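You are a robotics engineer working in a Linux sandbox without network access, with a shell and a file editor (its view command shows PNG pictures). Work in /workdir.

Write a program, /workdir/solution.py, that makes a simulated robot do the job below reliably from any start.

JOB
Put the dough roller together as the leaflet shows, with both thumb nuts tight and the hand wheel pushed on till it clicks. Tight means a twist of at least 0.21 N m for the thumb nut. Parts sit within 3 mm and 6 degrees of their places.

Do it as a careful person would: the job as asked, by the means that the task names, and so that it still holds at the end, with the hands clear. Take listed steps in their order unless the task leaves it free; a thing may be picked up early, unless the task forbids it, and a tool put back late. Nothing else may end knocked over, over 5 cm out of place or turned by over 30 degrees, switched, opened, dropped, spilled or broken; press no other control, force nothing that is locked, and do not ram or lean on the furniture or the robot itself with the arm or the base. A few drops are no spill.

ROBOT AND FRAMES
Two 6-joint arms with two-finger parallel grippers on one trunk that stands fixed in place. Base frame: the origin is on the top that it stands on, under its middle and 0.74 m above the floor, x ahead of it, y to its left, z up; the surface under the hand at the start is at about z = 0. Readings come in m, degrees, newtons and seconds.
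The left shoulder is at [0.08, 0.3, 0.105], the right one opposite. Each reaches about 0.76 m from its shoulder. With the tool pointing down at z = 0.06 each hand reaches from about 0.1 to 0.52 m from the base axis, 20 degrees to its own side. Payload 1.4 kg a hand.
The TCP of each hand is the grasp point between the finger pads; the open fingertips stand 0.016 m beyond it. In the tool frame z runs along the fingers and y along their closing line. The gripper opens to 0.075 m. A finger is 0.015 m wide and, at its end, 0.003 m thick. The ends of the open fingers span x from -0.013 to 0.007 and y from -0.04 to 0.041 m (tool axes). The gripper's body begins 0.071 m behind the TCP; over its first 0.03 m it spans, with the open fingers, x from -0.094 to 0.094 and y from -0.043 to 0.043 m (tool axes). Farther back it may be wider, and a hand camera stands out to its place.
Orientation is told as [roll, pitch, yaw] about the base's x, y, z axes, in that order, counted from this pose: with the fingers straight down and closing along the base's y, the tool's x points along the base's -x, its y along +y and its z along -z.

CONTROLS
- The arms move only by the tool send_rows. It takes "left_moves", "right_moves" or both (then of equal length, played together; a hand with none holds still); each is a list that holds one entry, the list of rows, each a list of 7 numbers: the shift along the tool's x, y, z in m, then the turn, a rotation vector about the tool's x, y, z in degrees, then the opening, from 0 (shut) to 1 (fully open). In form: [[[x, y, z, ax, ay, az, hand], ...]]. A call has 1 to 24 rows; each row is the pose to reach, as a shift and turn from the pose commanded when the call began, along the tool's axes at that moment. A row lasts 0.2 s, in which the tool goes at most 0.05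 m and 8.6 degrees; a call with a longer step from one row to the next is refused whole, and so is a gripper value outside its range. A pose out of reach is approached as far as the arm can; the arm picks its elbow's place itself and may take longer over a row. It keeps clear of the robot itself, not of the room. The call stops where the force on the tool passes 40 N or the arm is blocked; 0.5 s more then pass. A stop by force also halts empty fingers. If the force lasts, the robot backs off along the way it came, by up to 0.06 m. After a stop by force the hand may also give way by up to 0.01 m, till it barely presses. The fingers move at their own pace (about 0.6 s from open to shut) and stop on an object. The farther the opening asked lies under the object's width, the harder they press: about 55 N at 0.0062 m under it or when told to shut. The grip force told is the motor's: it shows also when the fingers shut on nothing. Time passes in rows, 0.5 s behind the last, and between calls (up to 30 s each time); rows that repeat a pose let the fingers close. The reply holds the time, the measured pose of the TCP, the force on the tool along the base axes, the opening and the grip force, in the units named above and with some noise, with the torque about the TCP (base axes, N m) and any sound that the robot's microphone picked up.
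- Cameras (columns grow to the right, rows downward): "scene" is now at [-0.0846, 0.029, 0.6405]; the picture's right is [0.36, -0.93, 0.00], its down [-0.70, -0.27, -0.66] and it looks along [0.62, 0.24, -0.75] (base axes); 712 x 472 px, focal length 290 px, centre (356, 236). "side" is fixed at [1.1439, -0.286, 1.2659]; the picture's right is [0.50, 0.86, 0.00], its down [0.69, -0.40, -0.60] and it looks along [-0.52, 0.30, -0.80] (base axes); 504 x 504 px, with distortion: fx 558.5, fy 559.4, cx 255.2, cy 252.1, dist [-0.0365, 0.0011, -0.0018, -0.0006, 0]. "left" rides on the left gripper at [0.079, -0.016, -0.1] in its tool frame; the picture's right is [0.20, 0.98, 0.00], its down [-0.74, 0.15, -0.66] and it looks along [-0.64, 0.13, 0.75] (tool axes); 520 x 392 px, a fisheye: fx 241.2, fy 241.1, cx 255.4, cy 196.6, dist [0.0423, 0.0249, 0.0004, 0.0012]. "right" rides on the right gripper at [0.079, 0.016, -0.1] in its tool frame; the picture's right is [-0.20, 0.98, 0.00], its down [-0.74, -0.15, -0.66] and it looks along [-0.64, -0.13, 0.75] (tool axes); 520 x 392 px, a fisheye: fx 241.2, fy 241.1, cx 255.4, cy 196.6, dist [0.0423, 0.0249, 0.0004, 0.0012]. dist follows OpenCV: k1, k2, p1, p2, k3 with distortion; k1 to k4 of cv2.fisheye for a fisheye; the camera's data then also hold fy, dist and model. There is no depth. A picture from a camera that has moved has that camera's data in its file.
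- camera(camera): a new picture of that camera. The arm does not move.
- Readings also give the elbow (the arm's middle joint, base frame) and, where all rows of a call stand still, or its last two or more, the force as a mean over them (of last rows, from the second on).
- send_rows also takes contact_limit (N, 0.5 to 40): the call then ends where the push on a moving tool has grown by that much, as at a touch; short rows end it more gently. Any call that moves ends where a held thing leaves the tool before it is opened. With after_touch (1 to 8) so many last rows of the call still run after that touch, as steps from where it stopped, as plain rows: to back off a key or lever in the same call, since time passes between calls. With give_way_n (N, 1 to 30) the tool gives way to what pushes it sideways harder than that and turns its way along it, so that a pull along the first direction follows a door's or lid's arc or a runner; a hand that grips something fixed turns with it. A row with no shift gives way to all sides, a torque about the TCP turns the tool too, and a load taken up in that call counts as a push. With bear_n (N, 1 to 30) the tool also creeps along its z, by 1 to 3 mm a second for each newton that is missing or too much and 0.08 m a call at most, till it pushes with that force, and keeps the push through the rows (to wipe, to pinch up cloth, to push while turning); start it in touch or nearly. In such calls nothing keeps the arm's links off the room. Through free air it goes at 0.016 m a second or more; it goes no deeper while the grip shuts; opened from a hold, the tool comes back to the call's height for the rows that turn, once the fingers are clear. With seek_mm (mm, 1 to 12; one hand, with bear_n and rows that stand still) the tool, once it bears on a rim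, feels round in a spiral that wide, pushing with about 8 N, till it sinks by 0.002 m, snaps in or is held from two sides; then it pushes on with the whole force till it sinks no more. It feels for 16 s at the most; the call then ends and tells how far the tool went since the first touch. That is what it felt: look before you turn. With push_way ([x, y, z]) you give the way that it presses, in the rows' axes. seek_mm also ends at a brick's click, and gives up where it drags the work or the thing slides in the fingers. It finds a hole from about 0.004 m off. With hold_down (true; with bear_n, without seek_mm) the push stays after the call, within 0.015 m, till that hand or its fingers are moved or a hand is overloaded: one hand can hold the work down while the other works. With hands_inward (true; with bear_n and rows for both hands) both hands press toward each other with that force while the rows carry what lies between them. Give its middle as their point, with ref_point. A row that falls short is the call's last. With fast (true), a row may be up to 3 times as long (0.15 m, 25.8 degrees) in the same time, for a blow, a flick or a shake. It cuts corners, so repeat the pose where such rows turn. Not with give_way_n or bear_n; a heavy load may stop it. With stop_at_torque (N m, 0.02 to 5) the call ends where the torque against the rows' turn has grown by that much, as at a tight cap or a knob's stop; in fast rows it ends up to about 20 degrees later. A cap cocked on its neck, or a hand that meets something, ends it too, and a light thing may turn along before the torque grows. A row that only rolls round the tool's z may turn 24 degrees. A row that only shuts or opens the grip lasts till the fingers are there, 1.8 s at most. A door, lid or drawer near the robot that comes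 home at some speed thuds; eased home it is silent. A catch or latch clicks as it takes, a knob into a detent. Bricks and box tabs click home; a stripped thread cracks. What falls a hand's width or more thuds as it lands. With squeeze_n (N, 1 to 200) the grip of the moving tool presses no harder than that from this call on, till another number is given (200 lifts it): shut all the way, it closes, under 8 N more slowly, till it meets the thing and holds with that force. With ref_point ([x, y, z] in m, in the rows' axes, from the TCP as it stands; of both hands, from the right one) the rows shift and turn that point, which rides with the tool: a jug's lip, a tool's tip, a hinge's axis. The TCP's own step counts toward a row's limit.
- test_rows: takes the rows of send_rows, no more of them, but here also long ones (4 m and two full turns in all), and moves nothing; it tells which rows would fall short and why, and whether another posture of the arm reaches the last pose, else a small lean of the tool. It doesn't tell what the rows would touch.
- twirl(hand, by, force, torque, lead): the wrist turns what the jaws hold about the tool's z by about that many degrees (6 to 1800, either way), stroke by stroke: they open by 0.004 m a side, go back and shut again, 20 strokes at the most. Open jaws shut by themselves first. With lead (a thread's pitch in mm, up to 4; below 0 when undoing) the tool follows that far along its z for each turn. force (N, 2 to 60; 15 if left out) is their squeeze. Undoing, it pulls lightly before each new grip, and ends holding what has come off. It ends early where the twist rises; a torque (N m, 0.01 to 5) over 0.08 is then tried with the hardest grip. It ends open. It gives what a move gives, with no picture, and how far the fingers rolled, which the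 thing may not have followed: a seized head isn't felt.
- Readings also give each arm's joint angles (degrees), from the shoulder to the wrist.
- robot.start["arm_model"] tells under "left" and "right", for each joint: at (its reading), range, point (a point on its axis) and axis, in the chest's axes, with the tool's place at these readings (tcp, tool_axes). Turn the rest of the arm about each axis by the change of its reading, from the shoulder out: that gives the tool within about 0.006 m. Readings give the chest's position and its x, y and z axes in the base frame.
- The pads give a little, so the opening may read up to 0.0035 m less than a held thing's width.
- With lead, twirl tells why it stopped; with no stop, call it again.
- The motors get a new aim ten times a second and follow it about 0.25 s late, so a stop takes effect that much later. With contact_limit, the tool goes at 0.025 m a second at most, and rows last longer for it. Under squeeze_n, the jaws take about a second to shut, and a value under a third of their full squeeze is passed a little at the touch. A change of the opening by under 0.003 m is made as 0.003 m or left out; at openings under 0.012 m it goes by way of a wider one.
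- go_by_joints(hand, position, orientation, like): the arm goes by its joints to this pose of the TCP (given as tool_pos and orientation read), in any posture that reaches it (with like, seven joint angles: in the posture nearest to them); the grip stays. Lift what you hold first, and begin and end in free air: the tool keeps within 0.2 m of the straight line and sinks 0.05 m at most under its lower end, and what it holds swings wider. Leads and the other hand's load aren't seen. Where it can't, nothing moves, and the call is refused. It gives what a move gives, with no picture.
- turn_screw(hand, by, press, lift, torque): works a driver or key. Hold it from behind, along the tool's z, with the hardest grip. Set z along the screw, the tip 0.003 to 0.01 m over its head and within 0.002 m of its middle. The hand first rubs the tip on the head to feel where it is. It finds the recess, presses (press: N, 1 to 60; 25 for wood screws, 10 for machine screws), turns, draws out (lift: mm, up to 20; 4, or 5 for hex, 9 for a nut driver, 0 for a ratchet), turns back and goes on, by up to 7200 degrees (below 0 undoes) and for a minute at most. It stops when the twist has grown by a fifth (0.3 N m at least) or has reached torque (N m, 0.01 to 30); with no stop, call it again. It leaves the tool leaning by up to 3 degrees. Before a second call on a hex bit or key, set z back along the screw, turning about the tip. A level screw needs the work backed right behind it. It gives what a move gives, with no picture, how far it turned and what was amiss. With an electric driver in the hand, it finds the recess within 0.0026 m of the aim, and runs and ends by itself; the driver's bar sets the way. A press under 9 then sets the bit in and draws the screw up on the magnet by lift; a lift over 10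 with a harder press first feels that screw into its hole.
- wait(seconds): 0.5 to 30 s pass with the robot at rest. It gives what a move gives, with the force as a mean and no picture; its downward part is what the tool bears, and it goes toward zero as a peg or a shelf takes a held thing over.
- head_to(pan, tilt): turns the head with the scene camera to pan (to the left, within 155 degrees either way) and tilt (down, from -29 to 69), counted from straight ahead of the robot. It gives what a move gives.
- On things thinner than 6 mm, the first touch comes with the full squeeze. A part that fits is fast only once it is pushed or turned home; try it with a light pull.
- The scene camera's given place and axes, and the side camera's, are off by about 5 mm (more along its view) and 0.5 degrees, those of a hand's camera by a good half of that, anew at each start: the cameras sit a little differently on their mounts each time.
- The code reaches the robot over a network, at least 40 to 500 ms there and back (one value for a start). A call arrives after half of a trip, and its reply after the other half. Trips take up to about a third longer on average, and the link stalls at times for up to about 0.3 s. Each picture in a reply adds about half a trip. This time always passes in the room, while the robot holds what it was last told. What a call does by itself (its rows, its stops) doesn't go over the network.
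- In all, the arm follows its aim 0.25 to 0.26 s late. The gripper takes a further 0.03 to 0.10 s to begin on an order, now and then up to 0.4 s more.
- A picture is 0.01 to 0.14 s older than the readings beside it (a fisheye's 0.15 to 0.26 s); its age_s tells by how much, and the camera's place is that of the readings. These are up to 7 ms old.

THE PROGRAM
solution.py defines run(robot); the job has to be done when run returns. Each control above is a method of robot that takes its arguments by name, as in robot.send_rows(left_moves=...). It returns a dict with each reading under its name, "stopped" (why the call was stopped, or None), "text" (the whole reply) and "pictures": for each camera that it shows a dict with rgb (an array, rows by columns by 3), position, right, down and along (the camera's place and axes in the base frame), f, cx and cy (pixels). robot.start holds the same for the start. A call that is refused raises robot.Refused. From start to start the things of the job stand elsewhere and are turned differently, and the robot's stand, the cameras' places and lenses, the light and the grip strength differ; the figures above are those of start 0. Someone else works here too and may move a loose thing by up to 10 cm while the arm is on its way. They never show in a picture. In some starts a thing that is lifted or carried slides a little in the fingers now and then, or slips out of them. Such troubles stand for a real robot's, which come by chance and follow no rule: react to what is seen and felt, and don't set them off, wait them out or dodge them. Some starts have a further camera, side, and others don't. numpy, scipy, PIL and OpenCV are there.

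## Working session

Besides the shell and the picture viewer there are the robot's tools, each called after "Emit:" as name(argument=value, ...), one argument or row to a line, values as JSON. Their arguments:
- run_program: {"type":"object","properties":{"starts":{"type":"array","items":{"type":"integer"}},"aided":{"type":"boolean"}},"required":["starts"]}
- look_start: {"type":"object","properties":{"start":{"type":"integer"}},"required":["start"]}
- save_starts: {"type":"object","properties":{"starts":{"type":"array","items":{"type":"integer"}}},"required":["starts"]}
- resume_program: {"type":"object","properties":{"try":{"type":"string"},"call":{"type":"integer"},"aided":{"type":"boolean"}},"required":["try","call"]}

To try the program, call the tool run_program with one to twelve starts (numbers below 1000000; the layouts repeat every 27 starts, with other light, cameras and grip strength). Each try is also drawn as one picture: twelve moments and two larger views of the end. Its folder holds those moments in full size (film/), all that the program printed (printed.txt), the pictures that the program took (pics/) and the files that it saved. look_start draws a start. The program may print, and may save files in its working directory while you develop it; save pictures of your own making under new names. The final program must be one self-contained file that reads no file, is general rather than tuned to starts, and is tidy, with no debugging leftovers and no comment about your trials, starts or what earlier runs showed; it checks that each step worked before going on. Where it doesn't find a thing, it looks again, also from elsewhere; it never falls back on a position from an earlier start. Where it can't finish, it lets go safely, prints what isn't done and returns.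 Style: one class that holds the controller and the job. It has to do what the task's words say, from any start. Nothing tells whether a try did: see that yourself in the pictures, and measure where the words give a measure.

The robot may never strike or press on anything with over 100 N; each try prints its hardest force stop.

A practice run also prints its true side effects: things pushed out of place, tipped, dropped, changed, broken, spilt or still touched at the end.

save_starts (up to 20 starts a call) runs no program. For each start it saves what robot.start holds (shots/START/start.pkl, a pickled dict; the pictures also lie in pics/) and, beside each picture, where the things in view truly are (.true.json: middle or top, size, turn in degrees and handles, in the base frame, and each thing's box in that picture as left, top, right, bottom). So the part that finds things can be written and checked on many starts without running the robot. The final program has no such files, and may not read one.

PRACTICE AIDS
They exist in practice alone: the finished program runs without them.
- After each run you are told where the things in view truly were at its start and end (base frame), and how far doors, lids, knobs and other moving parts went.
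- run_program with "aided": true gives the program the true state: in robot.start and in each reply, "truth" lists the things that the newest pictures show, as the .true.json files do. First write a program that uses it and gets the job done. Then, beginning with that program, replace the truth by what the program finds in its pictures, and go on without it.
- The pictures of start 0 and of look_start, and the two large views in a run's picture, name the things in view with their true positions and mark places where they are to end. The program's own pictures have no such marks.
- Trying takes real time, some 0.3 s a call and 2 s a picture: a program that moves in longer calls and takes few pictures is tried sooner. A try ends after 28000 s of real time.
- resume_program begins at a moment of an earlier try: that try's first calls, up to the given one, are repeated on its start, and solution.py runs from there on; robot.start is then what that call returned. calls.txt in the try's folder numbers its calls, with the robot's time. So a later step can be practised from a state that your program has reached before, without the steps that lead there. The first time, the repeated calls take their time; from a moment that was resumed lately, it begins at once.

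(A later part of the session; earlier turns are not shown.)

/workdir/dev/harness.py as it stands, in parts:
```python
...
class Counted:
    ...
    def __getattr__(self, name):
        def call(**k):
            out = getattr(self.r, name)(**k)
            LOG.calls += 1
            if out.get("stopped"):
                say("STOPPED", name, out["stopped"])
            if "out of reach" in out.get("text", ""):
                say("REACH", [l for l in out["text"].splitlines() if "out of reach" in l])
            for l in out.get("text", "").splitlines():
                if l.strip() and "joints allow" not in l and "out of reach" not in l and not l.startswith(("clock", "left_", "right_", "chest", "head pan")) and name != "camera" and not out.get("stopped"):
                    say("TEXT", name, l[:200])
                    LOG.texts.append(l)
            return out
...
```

Emit:
run_program(
  starts=[3,1,18,4,21,7],
)

```text
start 3: the program ran to its end; ended at 226 s after 105 calls; force stops 0; side effects: none; picture: runs/023_start3/film.png
truly, at the start (base frame, m): 
truly, at the end (base frame, m): 
7] clock 186.3 real 399
  86   pick left block at [186.16  41.52  -2.87] yaw 84 merit -0.47 z [-0.34  0.   -0.94] stop None
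  86     route left 2 to [-62.  -4. 116.  53. -10.  31.]
  89     sight left block q 0.79 n 215 [-1.16  2.36  1.24 -0.45 -0.01 -0.66] err [-0.41  0.16 -0.09 -2.25 -0.48  0.72] [1.34 3.5 ]
  90     trim False [ 0.66 -0.23  1.33 -0.34 -0.09  0.07] -> [ 0.66 -0.23  1.33 -0.34 -0.09  0.07]
  91     trim False [ 1.07 -1.36  0.44 -0.35 -0.18  0.1 ] -> [ 1.07 -1.36  0.44 -0.35 -0.18  0.1 ]
  93   picked True F [-0.  1. -2.] w 24.8
  93   put_in
  93     route left 2 to [ 4.  7. 78. 77.  1. -3.]
  95     held True q 0.87 n 255 [-1.23  0.61  0.03 -0.41 -0.47 -0.45]
  95     sight left frame q 0.78 n 632 [ 1.46  1.07 -1.03  0.15 -0.02  0.1 ] err [-0.42  0.18 -0.15 -2.2  -0.5   0.72] [1.11 3.57]
  97     held True q 0.87 n 283 [-0.04  0.16  0.29 -0.14  0.18 -0.17]
  97     sight left frame q 0.79 n 742 [ 1.54  1.1  -0.57  0.09 -0.08  0.15] err [-0.43  0.19 -0.19 -2.16 -0.52  0.73] [0.96 3.56]
  97     trim False [-0.4   0.06  0.61 -0.07 -0.33 -0.02] -> [-0.4   0.06  0.61 -0.07 -0.33 -0.02]
  97     let_down from [-0.33 -0.21 73.59  0.13 -0.76  0.02]
  98       felt height 55.4 F [-3. -1. -2.] w 24.8
  99       held True q 0.70 n 182 [ 0.26  0.07 -0.07 -0.08  0.2  -0.5 ]
  99       sight left frame q 0.80 n 802 [ 0.59  0.36 -0.79  0.08  0.06  0.1 ] err [-0.4   0.19 -0.2  -2.14 -0.55  0.76] [0.86 3.46]
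  99       seen height 55.7
 100     let_down True at [ 0.14  0.33  8.1   0.11  0.4  -0.09] F [4. 0. 0.] w 24.8
 100     let_go
 105       sight left frame q 0.79 n 816 [ 0.7   0.52 -0.7   0.13 -0.04  0.  ] err [-0.43  0.22 -0.27 -2.11 -0.56  0.73] [0.65 3.65]
 105     inspect block q 0.84 n 162 [-0.68  0.56  0.27  0.4   0.01 -0.05]
 105   put True
 105 ===== block [   0.  -116.    67.7] clock 225.5 real 486
Traceback (most recent call last):
  File "solution.py", line 1629, in run
    A.work()
    ~~~~~~^^
  File "solution.py", line 1605, in dev_work
    self.fit_part(kind, seat)
    ~~~~~~~~~~~~~^^^^^^^^^^^^
  File "solution.py", line 1505, in g
    out = f(self, *a, **k)
  File "solution.py", line 1436, in fit_part
    raise Trouble(f"the {kind} can't be reached")
<run_path>.Trouble: the block can't be reached
 105 lead [array([[-0.48, -1.2 , -1.44, -1.13, -1.17, -0.77],
       [ 0.43,  0.94,  0.78,  1.18,  1.1 ,  0.94]]), array([[-0.53, -2.28, -1.14, -1.31, -1.06, -0.85],
       [ 0.44,  1.14,  1.14,  1.18,  1.16,  0.8 ]])] clock 225.5 real 486

start 1: the program ran to its end; ended at 348 s after 157 calls; force stops 0; side effects: none; picture: runs/023_start1/film.png
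truly, at the start (base frame, m): 
truly, at the end (base frame, m): 
 [ 0.28 -0.78  0.15  1.44  0.35  0.12]
 143     sight right frame q 0.78 n 411 [-0.73  0.73  0.77  0.1   0.   -0.08] err [ 0.51  2.18 -1.25  1.52  1.    5.82] [ 21.37 -15.72]
 143     wheel at [ 1.07  0.03  0.12 -0.38  0.02 -3.47]
 144       STOPPED send_rows stopped in row 22 (right hand): the arm was blocked; the commanded pose is now the measured one
 145       TEXT go_by_joints stops so far: 1
 145     press [ 0.5 25.   0. ] F [-0. -0. -2.] w 15.7 aim [  5.98  -1.26  -5.41 -21.39  21.56   4.99] moved [-0.02 -0.3  -0.22 -0.3   0.05  0.26]
 145     clock: 329.5 | left_tool_pos: [0.1163, 0.5047, 0.222] | left_ori
 146       TEXT send_rows stops so far: 1
 147     held True q 0.86 n 124 [-0.03 -0.02  0.07  0.1   0.03 -0.13]
 147     sight right frame q 0.83 n 496 [-0.   -0.14  0.41  0.02  0.   -0.16] err [ 0.54  2.2  -1.26  1.52  0.99  5.83] [ 21.53 -15.84]
 147     wheel at [ 1.05  0.22 -0.06 -0.88  0.17 -3.25]
 148       STOPPED send_rows stopped in row 24 (right hand): the arm was blocked; the commanded pose is now the measured one
 149       TEXT go_by_joints stops so far: 2
 149     press [ 0.7 30.   0. ] F [-1. -1. -1.] w 15.7 aim [  7.11  -1.49  -6.35 -25.54  25.74   5.87] moved [-0.94  0.5   0.09 -0.24  0.06  0.35]
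 149     clock: 338.4 | left_tool_pos: [0.1163, 0.5047, 0.222] | left_ori
 150       TEXT send_rows stops so far: 2
 151     held True q 0.85 n 123 [ 0.18 -0.06 -0.13  0.16  0.12  0.07]
 151     sight right frame q 0.83 n 504 [-0.09  0.06  0.18  0.01  0.03 -0.09] err [ 0.56  2.21 -1.26  1.52  0.98  5.84] [ 21.65 -15.91]
 151     wheel at [ 0.41  0.12 -0.08 -1.26  0.37 -3.22]
 151     let_go
 152         TEXT send_rows stops so far: 2
 153         TEXT send_rows stops so far: 2
 154           TEXT send_rows stops so far: 2
 155       TEXT send_rows stops so far: 2
 156       sight right frame q 0.87 n 734 [-0.44  0.36  0.73  0.01 -0.01  0.08] err [ 0.54  2.21 -1.25  1.5   0.99  5.84] [ 21.61 -15.86]
 156     inspect wheel q 0.81 n 223 [ 1.31  0.31 -0.4   0.41  0.61 -0.61]
 157       sight right frame q 0.88 n 739 [-0.38  0.31  0.63  0.   -0.01  0.07] err [ 0.53  2.22 -1.23  1.48  0.99  5.84] [ 21.58 -15.82]
 157     inspect drive roller q 0.80 n 220 [ 1.28  1.85  0.1  -0.07  0.    0.5 ]
 157   put True
 157 lead [array([[-0.46, -1.36, -1.34, -1.19, -0.86, -0.83],
       [ 0.63,  1.15,  1.13,  1.37,  1.2 ,  0.82]]), array([[-0.63, -1.89, -1.6 , -2.86, -1.69, -0.88],
       [ 0.47,  0.87,  0.43,  0.28,  0.42,  0.66]])] clock 347.2 real 864

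start 18: the program ran to its end; ended at 314 s after 151 calls; force stops 0; side effects: none; picture: runs/023_start18/film.png
truly, at the start (base frame, m): 
truly, at the end (base frame, m): 
1  0.83]
 137     tool at [ 2.01 -3.85  4.31  0.27 -1.31  0.24]
 138     press [ 0.2 15.  -0. ] F [ -3. -15.  -0.] w 22.4 aim [ 4.06 -0.2  -1.32  0.06 -4.7  -0.04] moved [-0.87  3.21  0.6  -0.03 -0.11  0.1 ]
 138     clock: 297.5 | left_tool_pos: [0.1163, 0.5054, 0.2203] | left_or
 140       sight right frame q 0.61 n 513 [-1.17  0.99 -1.71 -0.05  0.3  -0.  ] err [ 1.17  1.73 -0.84  3.74 -1.35 -0.91] [19.76 -3.63]
 140     inspect wheel q 0.79 n 300 [ 0.97 -2.17 -0.63  0.64 -1.27  0.86]
 140     tool at [ 2.07 -3.96  4.38  0.27 -1.33  0.23]
 141       TEXT send_rows heard: snap
 141     press [ 0.3 20.  -0. ] F [ -5. -20.  -0.] w 22.4 aim [ 5.3  -0.27 -1.58  0.08 -6.01 -0.05] moved [-1.07  5.13  1.05  0.05 -0.11  0.1 ]
 141     clock: 301.3 | left_tool_pos: [0.1164, 0.5054, 0.2203] | left_or
 143       sight right frame q 0.60 n 503 [-0.89  0.83 -1.5  -0.03  0.26 -0.01] err [ 1.14  1.69 -0.84  3.74 -1.33 -0.93] [19.75 -3.61]
 143     inspect wheel q 0.78 n 299 [ 0.84 -1.29 -0.16  0.92 -1.46  0.89]
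 143     tool at [ 1.93 -2.91  4.72  0.36 -1.34  0.23]
 144     press [ 0.4 25.  -0. ] F [ -3. -25.   0.] w 22.4 aim [ 6.54 -0.34 -1.8   0.16 -7.32 -0.09] moved [-1.31  5.01  1.04 -0.05 -0.11  0.1 ]
 144     clock: 305.3 | left_tool_pos: [0.1164, 0.5054, 0.2203] | left_or
 146       sight right frame q 0.59 n 493 [-0.75  0.85 -1.4  -0.03  0.23 -0.02] err [ 1.11  1.66 -0.84  3.75 -1.3  -0.94] [19.74 -3.59]
 146     inspect wheel q 0.77 n 296 [ 0.82 -1.1  -0.17  0.62 -1.33  0.97]
 146     tool at [ 1.82 -2.88  4.71  0.36 -1.35  0.24]
 147     press [ 0.5 30.  -0. ] F [ -2. -30.  -2.] w 22.4 aim [ 7.77 -0.4  -2.03  0.19 -8.63 -0.1 ] moved [-1.93  6.02  1.33 -0.06 -0.12  0.2 ]
 147     clock: 309.4 | left_tool_pos: [0.1164, 0.5054, 0.2203] | left_or
 149       sight right frame q 0.60 n 500 [-0.73  1.02 -0.6  -0.    0.19 -0.02] err [ 1.09  1.65 -0.85  3.76 -1.27 -0.96] [19.73 -3.6 ]
 149     inspect wheel q 0.79 n 300 [ 0.83 -1.16 -0.13  0.82 -1.66  0.83]
 149     tool at [ 1.82 -2.9   4.76  0.33 -1.34  0.25]
 151       sight right frame q 0.63 n 517 [ 1.1  -0.78 -0.58  0.    0.13 -0.17] err [ 1.1   1.63 -0.84  3.75 -1.26 -0.97] [19.75 -3.55]
 151     inspect wheel q 0.73 n 303 [ 1.   -1.84 -0.11  0.75 -0.73  1.32]
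 151   put True
 151 lead [array([[-0.35, -1.56, -1.13, -1.57, -1.14, -0.71],
       [ 0.72,  1.3 ,  1.11,  1.14,  1.07,  0.96]]), array([[-0.54, -1.49, -1.53, -1.77, -1.16, -0.93],
       [ 0.52,  1.22,  0.79,  1.84,  1.13,  0.83]])] clock 313.8 real 667

start 4: the program ran to its end; ended at 1248 s after 462 calls; force stops 0; side effects: dr nut1 is still touched; picture: runs/023_start4/film.png
truly, at the start (base frame, m): 
truly, at the end (base frame, m): 
49       felt height 16.0 F [-3. -5. -1.] w 30.0
 450       held True q 0.30 n 9 [ 0.02  0.07  0.01  0.11  0.13 -0.27]
 450       sight right frame q 0.79 n 357 [-0.84  0.17 -0.15 -0.03  0.07  0.03] err [-0.87  0.16  1.3   0.33  2.91  0.73] [ 1.92 -9.66]
 450     let_down False at [ 3.04  0.36 16.48 -1.44 -0.79 -1.36] F [-3. -5. -1.] w 30.0
 452     held True q 0.47 n 20 [-0.17 -0.21  0.01  0.07 -0.02  0.1 ]
 452     sight right frame q 0.74 n 314 [ 1.01 -0.72  0.35  0.05 -0.02 -0.19] err [-0.86  0.17  1.29  0.32  2.92  0.71] [ 1.84 -9.62]
 455     trim True [ 0.08 -3.19 -3.43  0.57 -0.43 -0.69] -> [-1.3  -2.16 -4.06  0.6   0.37  0.51]
 456     held True q 0.34 n 19 [ 0.09 -0.11  0.01  0.05  0.06  0.04]
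 456     sight right frame q 0.75 n 285 [-0.56  0.13  0.32 -0.01  0.02  0.02] err [-0.86  0.16  1.31  0.3   2.91  0.71] [ 1.94 -9.66]
 458     trim True [-2.37 -0.88 -3.84  0.54  0.34  0.79] -> [-0.1   0.39 -1.08  0.46 -0.49  1.17]
 459     held True q 0.37 n 16 [-0.35  0.14  0.3  -0.04 -0.07 -0.1 ]
 459     sight right frame q 0.73 n 304 [-0.07  0.15  0.04  0.01  0.01 -0.02] err [-0.85  0.16  1.32  0.3   2.91  0.71] [ 2.   -9.69]
 459     trim False [-0.18  0.18 -1.49  0.53 -0.42  1.03] -> [-0.18  0.18 -1.49  0.53 -0.42  1.03]
 459     let_down from [-3.2  -0.96 24.79  0.03  0.03 -1.03]
 460       felt height 16.8 F [-3. -5. -1.] w 30.0
 461       held True q 0.81 n 43 [-0.03  0.12 -0.01 -0.05 -0.11 -0.04]
 461       sight right frame q 0.80 n 417 [-0.43  0.21 -0.29  0.    0.04  0.05] err [-0.86  0.16  1.31  0.3   2.9   0.71] [ 1.98 -9.68]
 461     let_down False at [-1.54  0.6  17.24 -1.2  -0.06 -1.33] F [-3. -5. -1.] w 30.0
Traceback (most recent call last):
  File "solution.py", line 1629, in run
    A.work()
    ~~~~~~^^
  File "solution.py", line 1605, in dev_work
    self.fit_part(kind, seat)
    ~~~~~~~~~~~~~^^^^^^^^^^^^
  File "solution.py", line 1505, in g
    out = f(self, *a, **k)
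  File "solution.py", line 1441, in fit_part
    elif self.put_in(plan.arm, plan.seat):
         ~~~~~~~~~~~^^^^^^^^^^^^^^^^^^^^^
  File "solution.py", line 1505, in g
    out = f(self, *a, **k)
  File "solution.py", line 1292, in put_in
    raise Trouble(f"the {thing.kind} doesn't go in")
<run_path>.Trouble: the nut doesn't go in
 462 lead [array([[-0.46, -1.52, -1.08, -1.02, -1.58, -1.  ],
       [ 0.53,  1.44,  0.82,  1.88,  1.07,  0.67]]), array([[-0.83, -1.37, -1.96, -1.89, -1.22, -1.37],
       [ 0.31,  1.98,  0.63,  0.9 ,  1.03,  0.16]])] clock 1247.9 real 2794

start 21: the program ran to its end; ended at 2289 s after 755 calls; force stops 0; side effects: dr flour was pushed out of place; picture: runs/023_start21/film.png
truly, at the start (base frame, m): 
truly, at the end (base frame, m): 
0.  ] expected 0.0 tool off [ 1.62  1.88 33.36  2.06 -3.34 -0.11]
 726       TEXT send_rows stops so far: 1
 727         TEXT send_rows stops so far: 1
 728         TEXT send_rows stops so far: 1
 728     turned 36 [ 7.71 -2.55 32.04  1.01 -4.03 -1.29] F [ -6. -13.  -7.] w 29.4 0.1 [0.13, 0.04, 0.09] [ 0.4   1.83 -2.14  1.78 -1.04  0.73]
 729       TEXT send_rows stops so far: 1
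 730       TEXT send_rows stops so far: 1
 731         TEXT send_rows stops so far: 1
 732         TEXT send_rows stops so far: 1
 733       TEXT send_rows stops so far: 1
 734         TEXT send_rows stops so far: 1
 735         TEXT send_rows stops so far: 1
 735     turned 37 [ 7.99 -2.16 36.17  1.5  -4.56 -1.31] F [ -6. -13.  -8.] w 29.4 0.0 [0.09, 0.03, 0.12] [ 0.36  1.64 -1.55  1.53 -0.89  0.8 ]
 736       TEXT send_rows stops so far: 1
 737       TEXT send_rows stops so far: 1
 738         TEXT send_rows stops so far: 1
 739         TEXT send_rows stops so far: 1
 740       TEXT send_rows stops so far: 1
 741         TEXT send_rows stops so far: 1
 742         TEXT send_rows stops so far: 1
 742     turned 38 [ 7.82 -1.93 27.4   0.66 -3.94 -1.37] F [ -7. -13.  -8.] w 29.4 0.0 [0.1, 0.0, 0.08] [ 0.31  1.68 -1.79  1.55 -0.8   0.63]
 743       TEXT send_rows stops so far: 1
 744       TEXT send_rows stops so far: 1
 745         TEXT send_rows stops so far: 1
 746         TEXT send_rows stops so far: 1
 747     sight right frame q 0.79 n 613 [ 1.29  1.1   1.48  0.23 -0.21  0.  ] err [ 0.42 -1.19  3.35 -5.22  0.33  0.32] [-7.18  5.98]
 747     nut seen q 0.35 [-0.05  0.   -2.02 -0.02 -0.01 -0.  ] expected 0.0 tool off [ 6.9   2.85 29.31  2.01 -3.79 -0.17]
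 748       TEXT send_rows stops so far: 1
 749         TEXT send_rows stops so far: 1
 750         TEXT send_rows stops so far: 1
 750     turned 39 [ 6.6  -3.11 21.9   0.3  -3.62 -1.07] F [ -8. -13.  -7.] w 29.4 0.1 [0.08, -0.04, 0.09] [ 0.31  2.78 -4.11  2.92 -0.95  0.97]
 751       TEXT send_rows stops so far: 1
 752       TEXT send_rows stops so far: 1
 753         TEXT send_rows stops so far: 1
 754       TEXT send_rows stops so far: 1
 755       sight right frame q 0.00 n 0 None err [ 0.42 -1.19  3.35 -5.22  0.33  0.32] [-7.18  5.98]
 755     inspect nut q 0.00 n 0 None
 755   put True
 755 lead [array([[-0.47, -1.34, -1.1 , -1.73, -1.49, -1.15],
       [ 0.44,  1.33,  1.15,  1.97,  1.14,  0.91]]), array([[-0.36, -1.59, -6.76, -2.6 , -3.8 , -1.05],
       [ 0.32,  2.33, -2.18,  3.31,  1.48,  0.57]])] clock 2288.4 real 3504

start 7: the program ran to its end; ended at 37 s after 24 calls; force stops 0; side effects: none; picture: runs/023_start7/film.png
truly, at the start (base frame, m): 
truly, at the end (base frame, m): 
eaches the last pose from here)
  12   ease [1 1 1 1 1 1 1 1 1 1 1 1 1 1 1 1 1]
  12 probe -20 90 left hand would fall short: row 2, 3, 4, 5, 6, 7, 8, 9, 10, 11, 12, 13, 14, 15, 16, 17 (row 2: the arm would meet the robot's body; short by 0.046 m and 0.0 degrees; no clear posture reaches the last pose from here)
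  12   ease [1 1 1 1 1 1 1 1 1 1 1 1 1 1 1 1 1]
  12 probe -20 -90 left hand would fall short: row 8, 9, 10, 11, 12, 13, 14, 15, 16, 17 (row 8: the arm would meet the robot's body; short by 0.012 m and 0.0 degrees; no clear posture reaches the last pose from here)
  12   ease [1 1 1 1 1 1 1 1 1 1 1 1 1 1 1 1 1]
  12 probe 0 0 left hand would fall short: row 6, 7, 8, 9, 10, 11, 12, 13, 14, 15, 16, 17 (row 6: the arm would meet the robot's body; short by 0.005 m and 0.0 degrees; no clear posture reaches the last pose from here)
  12   ease [1 1 1 1 1 1 1 1 1 1 1 1 1 1 1 1 1]
  12 probe 0 90 left hand would fall short: row 6, 7, 8, 9, 10, 11, 12, 13, 14, 15, 16, 17 (row 6: the arm would meet the robot's body; short by 0.007 m and 0.0 degrees; no clear posture reaches the last pose from here)
  12   ease [1 1 1 1 1 1 1 1 1 1 1 1 1 1 1 1 1]
  12 probe 0 -90 left hand would fall short: row 6, 7, 8, 9, 10, 11, 12, 13, 14, 15, 16, 17 (row 6: the arm would meet the robot's body; short by 0.009 m and 0.0 degrees; no clear posture reaches the last pose from here)
  12   ease [1 1 1 1 1 1 1 1 1 1 1 1 1 1 1 1 1]
  12 probe 20 0 left hand would fall short: row 3, 4, 5, 6, 7, 8, 9, 10, 11, 12, 13, 14, 15, 16, 17 (row 3: the arm would meet the robot's body; short by 0.009 m and 0.0 degrees; no clear posture reaches the last pose from here)
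  12   ease [1 1 1 1 1 1 1 1 1 1 1 1 1 1 1 1 1]
  12 probe 20 90 left hand would fall short: row 3, 4, 5, 6, 7, 8, 9, 10, 11, 12, 13, 14, 15, 16, 17 (row 3: the arm would meet the robot's body; short by 0.005 m and 0.0 degrees; no clear posture reaches the last pose from here)
  12   ease [1 1 1 1 1 1 1 1 1 1 1 1 1 1 0 0 0]
  12 probe 20 -90 left hand would fall short: row 4, 5, 6, 7, 8, 9, 10, 11, 12, 13, 14, 15, 16, 17 (row 4: the arm would meet the robot's body; short by 0.012 m and 0.0 degrees; no clear posture reaches the last pose from here)
  12   ease [1 1 1 1 1 1 1 1 1 1 1 1 1 1 1 1 1]
  12 lead [array([[-0.53, -1.08, -0.81, -1.22, -1.11, -0.74],
       [ 0.43,  1.08,  1.15,  1.08,  1.07,  0.75]]), array([[-0.45, -1.17, -0.99, -1.22, -1.09, -0.78],
       [ 0.52,  1.07,  1.01,  1.19,  1.1 ,  0.81]])] clock 36.2 real 57
```

```bash
cd /workdir; cat > dev/log.sh <<'E'
#!/bin/bash
# log.sh run [from] [to] [width]
grep -v "joints allow\|stops so far\|clock: " /workdir/runs/$1/printed.txt | sed 's/ err \[.*//; s/  */ /g' | awk -v a=${2:-0} -v b=${3:-99999} '($1+0>=a && $1+0<=b) || $1+0==0' | cut -c1-${4:-190}
E
sed -i 's/"chest", "head pan")/"chest", "head pan", "stops so far")/' dev/harness.py
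dev/log.sh 023_start4 40 330 170 | grep -v "sight .* frame" | head -150
```

```text
 0 only ['bridge', 'nut']
 40 sight left nut q 0.87 n 51 [ 9.76 -1.35 2.19 -0.14 -0.28 0.03]
 43 trim True [ -3.53 3.6 -19.34 1.51 2.08 0.22] -> [ 2.18 0.12 -2.48 0.61 -0.8 0.31]
 45 trim True [ 4.86 0.86 4.38 -0. -1.21 0.14] -> [ 0.07 0.66 -0.77 -0.18 0.01 -0.05]
 47 picked True F [ 1. -1. 0.] w 30.7
 47 put_in
 47 route left 1 to [-0. 0. 86. 60. 4. -0.]
 49 held True q 0.75 n 51 [ 5.98 -0.88 -5.75 0.8 0.91 -2.99]
 51 held True q 0.73 n 48 [-0.21 0.5 0.42 -0.15 -0.39 0.15]
 54 trim True [-0.89 -0.87 -3.81 -0.1 1.14 -0.09] -> [-0.64 -0.49 1.05 0.09 0.13 -0.03]
 55 held True q 0.66 n 44 [-0.09 0.16 0.21 -0.21 0.05 0.13]
 56 trim True [-0.74 -0.2 1.5 -0.13 0.06 0.07] -> [-0.27 -0.3 -2.2 0.06 0.65 -0.13]
 57 held True q 0.71 n 48 [-0.24 0.04 0.28 0.04 0.1 -0.02]
 59 trim True [-0.71 -0.19 -2.08 0.09 0.53 -0.08] -> [ 0.25 0.13 0.1 0.13 0.02 -0.22]
 59 let_down from [-1.28 -0.12 23.19 -0.14 -1.05 0.22]
 60 felt height 17.5 F [-8. -0. 1.] w 30.7
 61 held True q 0.71 n 48 [-0.09 0.03 0.09 0.11 0.25 -0.05]
 61 let_down False at [-0.69 -0.3 18.94 -0.34 0.63 0.2 ] F [-8. -0. 1.] w 30.7
 63 held True q 0.70 n 47 [ 0.09 0.06 0.02 -0.05 0.41 0.04]
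 64 trim True [ 1.03 -0.6 -0.61 -0.15 -1.75 -0.11] -> [ 0.24 -0.36 -0.49 0.17 -1.58 -0.61]
 65 held True q 0.70 n 47 [-0.02 0.02 0.05 -0.08 0.04 0.05]
 65 trim False [ 0.03 -0.19 -0.6 0.07 -1.63 -0.52] -> [ 0.03 -0.19 -0.6 0.07 -1.63 -0.52]
 65 let_down from [ 0.44 0.31 23.89 -0.07 0.6 0.52]
 66 felt height 18.7 F [-5. 0. 2.] w 30.7
 67 held True q 0.66 n 44 [ 0.1 -0.03 -0.14 -0.04 0.49 0.02]
 67 let_down False at [ 5.95 0.53 19.82 -0.18 1.56 0.45] F [-5. 0. 2.] w 30.7
 69 held True q 0.67 n 44 [-0.08 0.08 0.07 -0.21 0.11 0.13]
 71 trim True [-2.35 -1.06 -3.52 -0.4 -1.13 -0.12] -> [-0.28 -0.42 -1.93 -0.09 -1.85 -0. ]
 72 held True q 0.68 n 45 [-0.02 0.09 0.1 -0.21 -0.04 0.13]
 72 trim False [-0.27 0.14 -1.88 -0.29 -1.8 0.11] -> [-0.27 0.14 -1.88 -0.29 -1.8 0.11]
 72 let_down from [-2.27 -0.25 25.17 0.28 0.77 -0.11]
 73 felt height 11.4 F [-6. 0. 1.] w 30.7
 74 held True q 0.61 n 39 [ 0.52 -0.06 -0.54 0.11 1.95 -0.06]
 74 seen height 12.6
 74 let_down True at [-1.75 -0.17 12.58 0.04 5.42 -0.12] F [-6. 0. 1.] w 30.7
 74 stroke 150.0 [ 0.16 0.39 -0.91] [[ -5.19 14.09 78.14 78. 25.77 -71.77]
 [ 5.73 14.12 78.1 78.06 -22.8 79.01]]
 74 first turn 82.5
 76 nut at [ -0.64 0.21 12.73 4.53 3.97 -82.27] F [-3. 0. -2.] w 30.7
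 81 nut seen q 0.70 [-0.03 -0.01 10.55 -0. 0.04 -0. ] expected 12.7 tool off [ 1.32 2.39 3.39 0.47 -0.44 0.03]
 84 turned 0 [ 0.61 -2.78 1.96 -0.78 -0.41 0.15] F [-8. -4. 0.] w 30.9 21.6 [0.06, 0.08, 0.1] [ 0.61 1.23 -0.65 0.93 -0.75 1.09]
 91 turned 1 [ 0.32 -2.33 0.35 -1.21 -0.34 0.39] F [-6. -4. 0.] w 30.4 21.0 [-0.02, 0.15, 0.12] [ 0.32 1.46 -1.27 1.39 -0.38 1.08]
 98 turned 2 [-0.01 -0.94 0.01 -0.68 0.08 0.53] F [-7. -3. 0.] w 30.5 20.4 [0.12, 0.11, 0.14] [ 0.37 1.21 -0.82 0.95 -0.99 1.28]
 103 nut seen q 0.69 [-0.14 0.04 9.27 0.01 -0. -0. ] expected 9.0 tool off [-0.46 0.57 -0.36 0.16 -0.07 0.16]
 106 turned 3 [-0.43 -0.93 -1.6 -0.41 0.29 -0. ] F [-9. -2. -0.] w 30.9 20.6 [0.09, -0.12, 0.16] [ 0.49 1.07 -1. 0.85 -1.26 0.82]
 113 turned 4 [-0.61 -0.65 -0.62 -0.27 -0.13 0.49] F [-8. -3. -0.] w 30.9 21.3 [0.06, 0.11, 0.12] [ 0.5 1.69 -1.5 1.51 -1.38 1.31]
 120 turned 5 [-0.45 -0.54 -1.86 -0.21 0.44 0.34] F [-8. -3. -0.] w 30.7 17.1 [0.15, -0.08, 0.09] [ 0.54 1.15 -1.12 1.15 -1.48 1.15]
 125 nut seen q 0.66 [-0.35 0.08 7.78 -0.01 -0.04 0. ] expected 7.7 tool off [ 0.92 0.17 0.05 -0.17 0.22 0.09]
 128 turned 6 [-0.28 -0.62 -1.31 -0.26 0.25 0.35] F [-8. -3. 0.] w 30.7 22.2 [0.05, 0.11, 0.15] [ 0.52 1.13 -0.95 1.1 -1.37 1.15]
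 135 turned 7 [-0.38 -0.04 -1.11 -0.24 0.16 0.39] F [-8. -2. -0.] w 30.9 21.3 [0.09, 0.11, 0.14] [ 0.43 1.32 -1.15 1.27 -1.4 1.1 ]
 142 turned 8 [-0.29 -0.13 -1.63 -0.29 0.33 0.31] F [-8. -3. -0.] w 30.9 21.6 [0.15, 0.02, 0.1] [ 0.43 1.22 -1.19 1.21 -1.37 1.01]
 147 nut seen q 0.69 [-0.46 0.02 6.16 -0.02 -0.07 0. ] expected 6.2 tool off [-0.96 0.57 0.3 0.17 -0.04 0.05]
 150 turned 9 [-0.48 -0.46 -0.99 -0.48 0.34 0.19] F [-8. -3. -0.] w 30.7 16.4 [0.2, -0.07, 0.14] [ 0.39 1.3 -1.13 1.02 -1.21 0.86]
 157 turned 10 [-0.21 -0.63 -1.84 -0.33 0.56 -0. ] F [-9. -2. 0.] w 30.7 20.8 [0.1, -0.26, 0.08] [ 0.5 1.06 -1.07 1. -1.35 0.71]
 164 turned 11 [-0.01 -1.04 -1.24 -0.4 0.55 0.4 ] F [-8. -3. 0.] w 31.1 21.6 [0.15, 0.01, 0.11] [ 0.54 1.06 -0.94 1.06 -1.32 1.23]
 169 nut seen q 0.68 [-0.43 0.05 4.98 -0.06 -0.04 0. ] expected 4.6 tool off [-0.1 0.66 -0.49 -0.12 0.04 0.06]
 172 turned 12 [ 0.03 -0.62 -1.85 -0.25 0.39 0.47] F [-8. -3. 0.] w 30.8 20.6 [0.1, 0.05, 0.1] [ 0.54 1.27 -1.34 1.44 -1.43 1.26]
 179 turned 13 [-0.24 -0.25 -0.99 -0.66 0.29 0.4 ] F [-8. -4. 0.] w 30.7 17.4 [0.1, 0.1, 0.09] [ 0.27 1.26 -1.19 1.17 -1.01 0.96]
 186 turned 14 [-0.14 -0.36 -0.74 -0.69 0.47 0.61] F [-8. -3. 1.] w 30.7 21.7 [0.11, 0.06, 0.14] [ 0.29 1.19 -0.98 0.99 -1.01 1.19]
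 191 nut seen q 0.61 [-0.43 0.16 3.43 -0.04 -0.08 0. ] expected 3.4 tool off [ 0.6 0.58 0.61 -0.13 0.07 -0.07]
 194 turned 15 [ 0.83 -3.88 -0.49 -1.26 0.47 0.97] F [-8. -4. 0.] w 30.2 21.4 [0.11, 0.0, 0.29] [ 0.61 1.07 -0.79 1.23 -0.49 1.95]
 201 turned 16 [ 0.13 -1.93 -0.77 -0.97 0.54 1.15] F [-6. -4. 1.] w 30.4 20.3 [0.12, -0.09, 0.35] [ 0.43 1.12 -0.78 1.14 -0.8 1.95]
 206 nut seen q 0.60 [-0.37 0.09 3.12 -0.08 -0.04 0. ] expected 2.4 tool off [ 0.56 0.32 -0.63 0.06 -0.01 0.11]
 209 turned 17 [ 0.28 -1.91 -1.78 -0.67 0.62 1.42] F [-7. -3. 0.] w 30.4 20.7 [0.11, -0.04, 0.31] [ 0.58 1.11 -0.95 1.44 -1.17 2.4 ]
 214 nut seen q 0.61 [-0.39 0.06 3.18 -0.08 -0.05 0. ] expected 2.6 tool off [-0.11 0.4 -0.68 -0.05 -0.01 0.01]
 217 turned 18 [ 0.21 -1.81 -1.57 -0.66 0.4 1. ] F [-8. -3. 1.] w 30.4 20.0 [0.13, -0.13, 0.31] [ 0.55 1.25 -1.12 1.48 -1.1 1.89]
 222 nut seen q 0.58 [-0.48 0.1 3.23 -0.12 -0.04 0. ] expected 2.7 tool off [-0.28 0.54 -0.62 0.23 0.07 0.06]
 225 turned 19 [ 0.32 -1.88 -1.88 -0.68 0.57 0.89] F [-8. -4. 0.] w 30.4 20.7 [0.14, -0.04, 0.27] [ 0.56 1.02 -0.89 1.22 -1.12 1.79]
 230 nut seen q 0.58 [-0.34 0.08 3.32 -0.12 -0.03 -0. ] expected 2.7 tool off [ 0.15 0.2 -1.16 -0.15 0.02 0.07]
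 233 turned 20 [-0.16 -1.98 -2.4 -0.77 0.54 0.67] F [-8. -4. 1.] w 30.4 20.8 [0.14, -0.06, 0.25] [ 0.52 1.12 -1.16 1.33 -0.97 1.5 ]
 238 nut seen q 0.70 [-0.56 0.07 3.16 -0.03 -0.08 0. ] expected 2.8 tool off [-0.96 0.6 -0.15 -0.09 -0.06 0.2 ]
 241 turned 21 [ 0.02 -1.39 -1.5 -0.65 0.27 0.81] F [-7. -3. -1.] w 30.4 20.9 [0.14, -0.2, 0.21] [ 0.48 1.44 -1.37 1.55 -1.07 1.62]
 246 nut seen q 0.65 [-0.43 0.09 3.22 -0.06 -0.06 0. ] expected 2.6 tool off [ 0.56 0.68 -1.27 0.1 -0.04 0.15]
 249 turned 22 [-0.04 -1.33 -2. -0.69 0.58 0.57] F [-8. -3. -1.] w 30.5 20.3 [0.12, -0.11, 0.18] [ 0.46 1.06 -1.07 1.16 -1.05 1.37]
 254 nut seen q 0.67 [-0.55 0.06 3.11 0.01 -0.09 0. ] expected 2.7 tool off [ 0.44 0.49 0.57 -0.03 0.22 0.12]
 257 turned 23 [-0.27 -1.11 -1.05 -0.54 0.09 0.78] F [-6. -3. 0.] w 30.7 20.1 [0.06, 0.0, 0.14] [ 0.47 1.47 -1.27 1.5 -1.16 1.59]
 262 nut seen q 0.63 [-0.51 0.09 3.28 -0.11 -0.08 0. ] expected 2.6 tool off [-0.18 0.19 -0.36 -0.07 0.11 0.02]
 265 turned 24 [-0. -1.38 -1.78 -0.56 0.43 0.36] F [-6. -1. -1.] w 30.7 21.5 [0.11, -0.1, 0.16] [ 0.52 0.94 -0.71 0.89 -1.12 1.18]
 270 nut seen q 0.67 [-0.48 0.05 3.26 -0.05 -0.05 0. ] expected 2.8 tool off [-0.18 1.53 -1.48 0.07 -0.06 0.09]
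 273 turned 25 [-0.18 -1.57 -1.9 -0.92 0.6 0.68] F [-8. -4. -1.] w 30.7 16.3 [0.15, -0.08, 0.22] [ 0.38 0.95 -0.89 0.99 -0.82 1.4 ]
 278 nut seen q 0.56 [-0.47 0.08 3.19 -0.05 -0.06 0. ] expected 2.7 tool off [-0.05 1.66 -0.49 -0.08 -0.08 0.02]
 281 turned 26 [-0.09 -0.41 -1.67 -0.58 0.55 0.92] F [-9. -3. 0.] w 30.7 16.6 [0.15, -0.13, 0.23] [ 0.36 1.11 -0.98 1.21 -1.15 1.52]
 286 nut seen q 0.59 [-0.34 0.01 3.17 -0.07 -0.03 0. ] expected 2.7 tool off [-0.04 0.41 -0.63 0.22 0. 0.08]
 289 turned 27 [-0.24 -0.84 -1.7 -0.86 0.44 0.71] F [-9. -3. -0.] w 30.7 17.2 [0.11, -0.08, 0.24] [ 0.28 1.17 -1.15 1.23 -0.87 1.27]
 294 nut seen q 0.58 [-0.49 0.07 3.23 -0.09 -0.07 0. ] expected 2.6 tool off [-0.1 1.2 -1.05 0.04 0.02 0.25]
 297 turned 28 [-0.51 -0.7 -1.99 -0.58 0.35 0.68] F [-7. -3. 0.] w 30.7 16.1 [0.12, -0.1, 0.19] [ 0.39 1.36 -1.47 1.49 -1.15 1.35]
 302 nut seen q 0.63 [-0.3 -0.01 3.24 -0.03 -0.04 0. ] expected 2.7 tool off [-0.05 0.3 0.47 -0.1 -0.03 0.38]
 305 turned 29 [-0.67 -0.04 -0.92 -0.76 0.49 0.68] F [-8. -3. -0.] w 30.8 16.3 [0.14, -0.12, 0.18] [ 0.19 1.1 -0.8 0.81 -0.96 1.2 ]
 310 nut seen q 0.59 [-0.31 0.02 3.17 -0.07 -0.04 0. ] expected 2.7 tool off [ 0.81 0.53 -0.36 -0.22 0.22 0.1 ]
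 313 turned 30 [-0.51 -0.07 -1.58 -0.44 0.31 1.01] F [-8. -3. -0.] w 30.8 16.7 [0.1, 0.0, 0.22] [ 0.35 1.28 -1.12 1.32 -1.25 1.69]
 318 nut seen q 0.62 [-0.47 0.07 3.21 -0.04 -0.05 -0. ] expected 2.7 tool off [-0.2 0.67 -0.47 -0.02 0.03 -0.05]
 321 turned 31 [-0.52 -0.33 -1.63 -0.52 0.39 0.78] F [-8. -3. -0.] w 30.8 16.2 [0.1, -0.05, 0.25] [ 0.36 1.17 -1. 1.13 -1.16 1.42]
 326 nut seen q 0.58 [-0.19 -0.04 3.16 -0.02 0. -0. ] expected 2.7 tool off [-0.08 1.42 -0.52 0.13 0.08 0.3 ]
 329 turned 32 [-0.78 0.08 -1.71 -0.68 0.25 0.95] F [-8. -2. -0.] w 30.9 17.0 [0.11, -0.12, 0.27] [ 0.2 1.34 -1.27 1.3 -1.01 1.48]
Traceback (most recent call last):
 File "solution.py", line 1629, in run
 A.work()
 ~~~~~~^^
 File "solution.py", line 1605, in dev_work
 self.fit_part(kind, seat)
 ~~~~~~~~~~~~~^^^^^^^^^^^^
 File "solution.py", line 1505, in g
 out = f(self, *a, **k)
 File "solution.py", line 1441, in fit_part
 elif self.put_in(plan.arm, plan.seat):
 ~~~~~~~~~~~^^^^^^^^^^^^^^^^^^^^^
 File "solution.py", line 1505, in g
 out = f(self, *a, **k)
 File "solution.py", line 1292, in put_in
 raise Trouble(f"the {thing.kind} doesn't go in")
<run_path>.Trouble: the nut doesn't go in
 [ 0.53, 1.44, 0.82, 1.88, 1.07, 0.67]]), array([[-0.83, -1.37, -1.96, -1.89, -1.22, -1.37],
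 [ 0.31, 1.98, 0.63, 0.9 , 1.03, 0.16]])] clock 1247.9 real 2794
```

```bash
cd /workdir && grep probe runs/023_start7/printed.txt | sed 's/, [0-9, ]*(row/ (row/' | cut -c1-150;  dev/log.sh 023_start1 120 150 200 | grep -v "sight .* frame"; dev/log.sh 023_start18 100 141 200 | grep -v "sight .* frame"
```

```text
   0 only ['probe']
  12 probe -40 0 left hand would fall short: row 1 (row 1: joint 4 at its end (1 is at the shoulder); short by 0.061 m and 16.0 degrees; no clear post
  12 probe -40 90 left hand would fall short: row 1 (row 1: joint 4 at its end (1 is at the shoulder); short by 0.072 m and 35.0 degrees; no clear pos
  12 probe -40 -90 left hand would fall short: row 1 (row 1: joint 4 at its end (1 is at the shoulder); short by 0.074 m and 35.0 degrees; no clear po
  12 probe -20 0 left hand would fall short: row 10 (row 10: the arm would meet the robot's body; short by 0.005 m and 0.0 degrees; no clear posture r
  12 probe -20 90 left hand would fall short: row 2 (row 2: the arm would meet the robot's body; short by 0.046 m and 0.0 degrees; no clear posture re
  12 probe -20 -90 left hand would fall short: row 8 (row 8: the arm would meet the robot's body; short by 0.012 m and 0.0 degrees; no clear posture r
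  12 probe 0 0 left hand would fall short: row 6 (row 6: the arm would meet the robot's body; short by 0.005 m and 0.0 degrees; no clear posture reach
  12 probe 0 90 left hand would fall short: row 6 (row 6: the arm would meet the robot's body; short by 0.007 m and 0.0 degrees; no clear posture reac
  12 probe 0 -90 left hand would fall short: row 6 (row 6: the arm would meet the robot's body; short by 0.009 m and 0.0 degrees; no clear posture rea
  12 probe 20 0 left hand would fall short: row 3 (row 3: the arm would meet the robot's body; short by 0.009 m and 0.0 degrees; no clear posture reac
  12 probe 20 90 left hand would fall short: row 3 (row 3: the arm would meet the robot's body; short by 0.005 m and 0.0 degrees; no clear posture rea
  12 probe 20 -90 left hand would fall short: row 4 (row 4: the arm would meet the robot's body; short by 0.012 m and 0.0 degrees; no clear posture re
 0 only ['bearing', 'drive', 'wheel']
 120 held True q 0.88 n 140 [ 0.04 0.01 -0.01 -0.07 0.05 0.01]
 121 trim True [-1.19 1.24 -0.24 1.65 2.01 0.65] -> [ 0.39 -0.26 -0.94 0.43 1.4 0.43]
 122 held True q 0.90 n 143 [ 0.03 0.01 -0.04 -0.01 0.04 0.04]
 122 trim False [ 0.41 -0.1 -0.73 0.33 1.37 0.44] -> [ 0.41 -0.1 -0.73 0.33 1.37 0.44]
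 122 let_down from [ 0.59 -22.93 0.67 -0.33 -1.37 -0.44]
 123 felt height 15.3 F [-2. -2. -2.] w 15.7
 124 held True q 0.92 n 146 [-0.1 -0.03 -0.01 0.03 -0.07 0.02]
 124 let_down False at [ 2.23 -16.35 0.97 -3.33 -1.7 -2.2 ] F [-2. -2. -2.] w 15.7
 126 held True q 0.87 n 139 [ 0.15 0.02 -0. 0.08 0.15 -0.04]
 127 trim True [ 2.56 2.97 0.64 0.67 -0.35 -0.59] -> [-0.34 -0.2 -1.43 -0.65 0.66 -0. ]
 128 held True q 0.89 n 142 [-0.06 -0.02 -0.01 0.03 -0.03 -0. ]
 128 trim False [ 0.01 -0.17 -1.59 -0.73 0.86 -0.32] -> [ 0.01 -0.17 -1.59 -0.73 0.86 -0.32]
 128 let_down from [ -2.1 -22.79 1.56 0.73 -0.86 0.32]
 129 felt height 2.5 F [ 1. -4. -3.] w 15.7
 130 held True q 0.85 n 135 [ 0.05 -0.05 -0.04 -0.11 0.07 0.18]
 130 seen height 4.5
 131 let_down True at [ 1.59 -2.84 0.16 -1.18 -0.54 -1.08] F [-1. -2. -2.] w 15.7
 132 press [0.1 5. 0. ] F [ 0. -8. -4.] w 15.7 aim [ 1.48 -0.25 -1.64 -4.94 4.89 1.44] moved [-0.48 3.95 0.39 1.14 0.03 0.49]
 134 held True q 0.84 n 131 [-0.24 -0.11 0.09 -0.07 -0.15 0.11]
 134 wheel at [ 1. -1.29 0.06 -0.44 -0.52 -1.14]
 135 press [ 0.2 10. 0. ] F [ -1. -14. -4.] w 15.7 aim [ 2.61 -0.5 -2.58 -9.05 9.02 2.31] moved [-0.38 5.01 1.59 1.42 -0.17 0.66]
 137 held True q 0.85 n 132 [ 0.05 0.06 0.08 0.04 0.11 -0.08]
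 137 wheel at [ 1.33 -1.21 0.12 -0.56 -0.52 -1.09]
 138 press [ 0.3 15. 0. ] F [ -1. -17. -4.] w 15.7 aim [ 3.74 -0.76 -3.52 -13.12 13.19 3.2 ] moved [-0.63 7.33 2.07 1.87 -0.1 0.98]
 140 held True q 0.88 n 132 [-0.05 -0.94 0.13 1.34 0.02 0.36]
 140 wheel at [ 1.27 0.29 0.19 -0.38 -0.31 -2. ]
 141 press [ 0.4 20. 0. ] F [ -2. -25. -4.] w 15.7 aim [ 4.86 -0.99 -4.46 -17.24 17.39 4.07] moved [-0.6 7.68 2.97 1.99 -0.41 0.87]
 143 held True q 0.88 n 126 [ 0.28 -0.78 0.15 1.44 0.35 0.12]
 143 wheel at [ 1.07 0.03 0.12 -0.38 0.02 -3.47]
 144 STOPPED send_rows stopped in row 22 (right hand): the arm was blocked; the commanded pose is now the measured one
 145 press [ 0.5 25. 0. ] F [-0. -0. -2.] w 15.7 aim [ 5.98 -1.26 -5.41 -21.39 21.56 4.99] moved [-0.02 -0.3 -0.22 -0.3 0.05 0.26]
 147 held True q 0.86 n 124 [-0.03 -0.02 0.07 0.1 0.03 -0.13]
 147 wheel at [ 1.05 0.22 -0.06 -0.88 0.17 -3.25]
 148 STOPPED send_rows stopped in row 24 (right hand): the arm was blocked; the commanded pose is now the measured one
 149 press [ 0.7 30. 0. ] F [-1. -1. -1.] w 15.7 aim [ 7.11 -1.49 -6.35 -25.54 25.74 5.87] moved [-0.94 0.5 0.09 -0.24 0.06 0.35]
 [ 0.63, 1.15, 1.13, 1.37, 1.2 , 0.82]]), array([[-0.63, -1.89, -1.6 , -2.86, -1.69, -0.88],
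 [ 0.47, 0.87, 0.43, 0.28, 0.42, 0.66]])] clock 347.2 real 864
 0 only ['bearing', 'drive', 'wheel', 'm2']
 101 held True q 0.80 n 128 [ 0.89 0.01 -1.15 -0.04 0.45 0.36]
 104 trim True [ 1.9 3.43 4.39 0.63 -1.08 -0.34] -> [ 0.92 0.49 0.87 -0.56 -0.4 -0.22]
 105 held True q 0.50 n 110 [ 0.71 -0.1 0.08 -0.01 0.65 0.44]
 108 trim True [ 0.38 0.89 1.67 -0.99 -1.08 -0.02] -> [ 0.27 -2.07 2.38 -0.9 -1.34 -1.13]
 109 held True q 0.80 n 128 [-0.35 0.03 -0.82 0.08 -0.57 -0.01]
 111 trim True [ 1.25 -2.39 1.57 -0.93 -0.72 -1.12] -> [ 0.2 0.01 -0.63 -0.3 -0.12 -0.56]
 111 let_down from [ -0.54 -23.01 0.55 0.3 0.12 0.56]
 112 felt height 3.1 F [-0. -2. -2.] w 15.6
 113 held True q 0.82 n 130 [-0.3 -0.04 0.08 -0.01 -0.25 -0.08]
 113 seen height 3.5
 114 let_down True at [ 0.91 -3.22 -0.73 -0.95 -0.44 -1.24] F [-0. -4. -3.] w 15.6
 114 let_go
 119 inspect wheel q 0.56 n 157 [-3.21 -2.7 -0.39 0.62 0.11 -3.42]
 120 inspect drive roller q 0.74 n 181 [ 1.37 0.01 0.44 0.01 -0. 0.84]
 120 push with right -0.8521690129532982 [[-1. -0. 0.]
 [ 0. -0. 1.]
 [-0. 1. 0.]]
 120 route right 3 to [ 8. 43. 123. -81. 82. 91.]
 126 trim True [-2.63 -0.76 -5.75 -0.49 2.12 0.29] -> [-0.86 0.12 -0.24 0.19 0.52 -0.39]
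 129 trim True [-3.19 -0.6 -5.59 -0.41 1.8 0.17] -> [-1.19 -0.09 -0.34 0.39 0.19 -0.51]
 130 inspect wheel q 0.31 n 122 None
 132 press [ 0.1 5. -0. ] F [-1. -6. -1.] w 22.4 aim [ 1.59 -0.07 -0.44 0.02 -2.07 -0.01] moved [ 0.22 -0.09 0.81 0. -0.1 0. ]
 134 inspect wheel q 0.78 n 296 [ 0.92 -2.23 -0.7 0.85 -0.89 0.81]
 134 tool at [ 1.99 -4.04 4.18 0.28 -1.22 0.24]
 135 press [ 0.2 10. -0. ] F [ -1. -10. -1.] w 22.4 aim [ 2.82 -0.13 -0.88 0.05 -3.39 -0.03] moved [-0.66 2.7 0.7 -0.04 -0.11 0. ]
 137 inspect wheel q 0.77 n 294 [ 0.92 -2.06 -0.65 0.66 -1.41 0.83]
 137 tool at [ 2.01 -3.85 4.31 0.27 -1.31 0.24]
 138 press [ 0.2 15. -0. ] F [ -3. -15. -0.] w 22.4 aim [ 4.06 -0.2 -1.32 0.06 -4.7 -0.04] moved [-0.87 3.21 0.6 -0.03 -0.11 0.1 ]
 140 inspect wheel q 0.79 n 300 [ 0.97 -2.17 -0.63 0.64 -1.27 0.86]
 140 tool at [ 2.07 -3.96 4.38 0.27 -1.33 0.23]
 141 TEXT send_rows heard: snap
 141 press [ 0.3 20. -0. ] F [ -5. -20. -0.] w 22.4 aim [ 5.3 -0.27 -1.58 0.08 -6.01 -0.05] moved [-1.07 5.13 1.05 0.05 -0.11 0.1 ]
 [ 0.72, 1.3 , 1.11, 1.14, 1.07, 0.96]]), array([[-0.54, -1.49, -1.53, -1.77, -1.16, -0.93],
 [ 0.52, 1.22, 0.79, 1.84, 1.13, 0.83]])] clock 313.8 real 667
```

```bash
cd /workdir && grep -h "heard\|STOPPED" runs/023_start*/printed.txt | cut -c1-200; grep -n -i "snap\|heard" runs/023_start1/calls.txt | head; sed -n 135,142p runs/023_start1/calls.txt | cut -c1-200; dev/log.sh 023_start21 0 60 170 | grep -v "sight .* frame" | head -5;  dev/log.sh 023_start21 30 800 170 | grep "let_down\|=====\|pick\|stroke\|STOP" | head -40
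```

```text
 144       STOPPED send_rows stopped in row 22 (right hand): the arm was blocked; the commanded pose is now the measured one
 148       STOPPED send_rows stopped in row 24 (right hand): the arm was blocked; the commanded pose is now the measured one
 141       TEXT send_rows heard: snap
  18         STOPPED send_rows stopped in row 8 (left hand): the held thing left the tool; the commanded pose is now the measured one
 111       TEXT send_rows heard: thud
 610         STOPPED send_rows stopped in row 6 (right hand): the arm was blocked (hand on something outside); the commanded pose is now the measured one
 361         STOPPED send_rows stopped in row 9 (left hand): the held thing left the tool; the commanded pose is now the measured one
135 305.5 s send_rows
136 307.5 s send_rows
137 307.8 s camera
138 311.9 s send_rows
139 314.4 s send_rows
140 314.6 s camera
141 319.3 s send_rows
142 322.1 s send_rows
 0 only ['bridge', 'nut']
 2 route left 1 to [ 75. -15. 95. 82. 0. 0.]
 3 route right 1 to [-130. 20. 62. 80. 0. 0.]
 5 route left 1 to [145. 45. 25. 80. 0. 0.]
 8 known drive(315,389) upper(304,469) wheel(423,-170) plate(379,-40) plate(598,-139) bridg(319,654) block(287,-280) block(126,51) cap(291,-123) cap(229,-132) beari(110,-
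 31 picked True F [-0. -2. -5.] w 21.8
 44 let_down from [-0.86 0.42 28.46 -1.06 -1.06 0.16]
 47 let_down True at [-0.32 -2.23 -2.49 -0.93 0.09 0.06] F [ 4. -1. -2.] w 21.8
 52 ===== nut [ 28.3 116. 141.9] clock 127.6 real 242
 52 pick left nut at [ 223.7 -313.53 -1.73] yaw -3 merit -0.45 z [ 0.35 -0.61 -0.71] stop None
 59 picked True F [ 1. -4. 1.] w 31.1
 73 let_down from [-0.59 0.35 24.05 0.84 -0.6 -0.22]
 75 let_down False at [ 5.06 -0.09 20.83 1.1 -0.09 -0.26] F [-1. 0. 5.] w 31.1
 83 let_down from [ 1.26 0.46 24.01 0.41 -0.19 0.64]
 85 let_down False at [ 3.23 -2.93 15.33 -0.13 7.6 9.19] F [ 1. -0. 3.] w 31.1
 91 let_down from [-2.19 0.26 23.16 -0.01 -2.55 0.02]
 93 let_down False at [ 6.37 0.08 13.9 1.42 1.77 0. ] F [-5. -0. -1.] w 31.1
 106 let_down from [ 2.29 -0.28 25.55 -0.26 0.23 -0.37]
 108 let_down True at [ 8.67 -0.11 13.66 -0.23 1.18 -0.31] F [-3. 1. -0.] w 31.1
 108 stroke 142.5 [ 0.35 0.61 -0.71] [[-19.45 18.49 78.78 73.93 47.01 -72.91]
 408 ===== nut [ 28.3 -116. 141.9] clock 1239.5 real 1966
 408 pick right nut at [ 547.07 -246. -2.78] yaw -3 merit -0.42 z [ 0.44 0.37 -0.82] stop None
 421 picked False F [-0. -1. -1.] w 0.0
 426 pick right nut at [ 576.34 -216.99 -4.3 ] yaw -3 merit -0.45 z [ 0.54 -0.45 -0.71] stop None
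 436 picked True F [3. 0. 0.] w 30.0
 453 let_down from [-14.76 2.6 13.06 -4.97 2.61 0.07]
 455 let_down True at [-12.19 4.2 11.83 -3.86 2.19 1.78] F [-1. 6. 8.] w 30.0
 455 stroke 120.0 [-0.1 0.76 -0.64] [[ 28.95 46.8 36.75 75.74 45.02 -58.7 ]
 610 STOPPED send_rows stopped in row 6 (right hand): the arm was blocked (hand on something outside); the commanded pose is now the measured one
```

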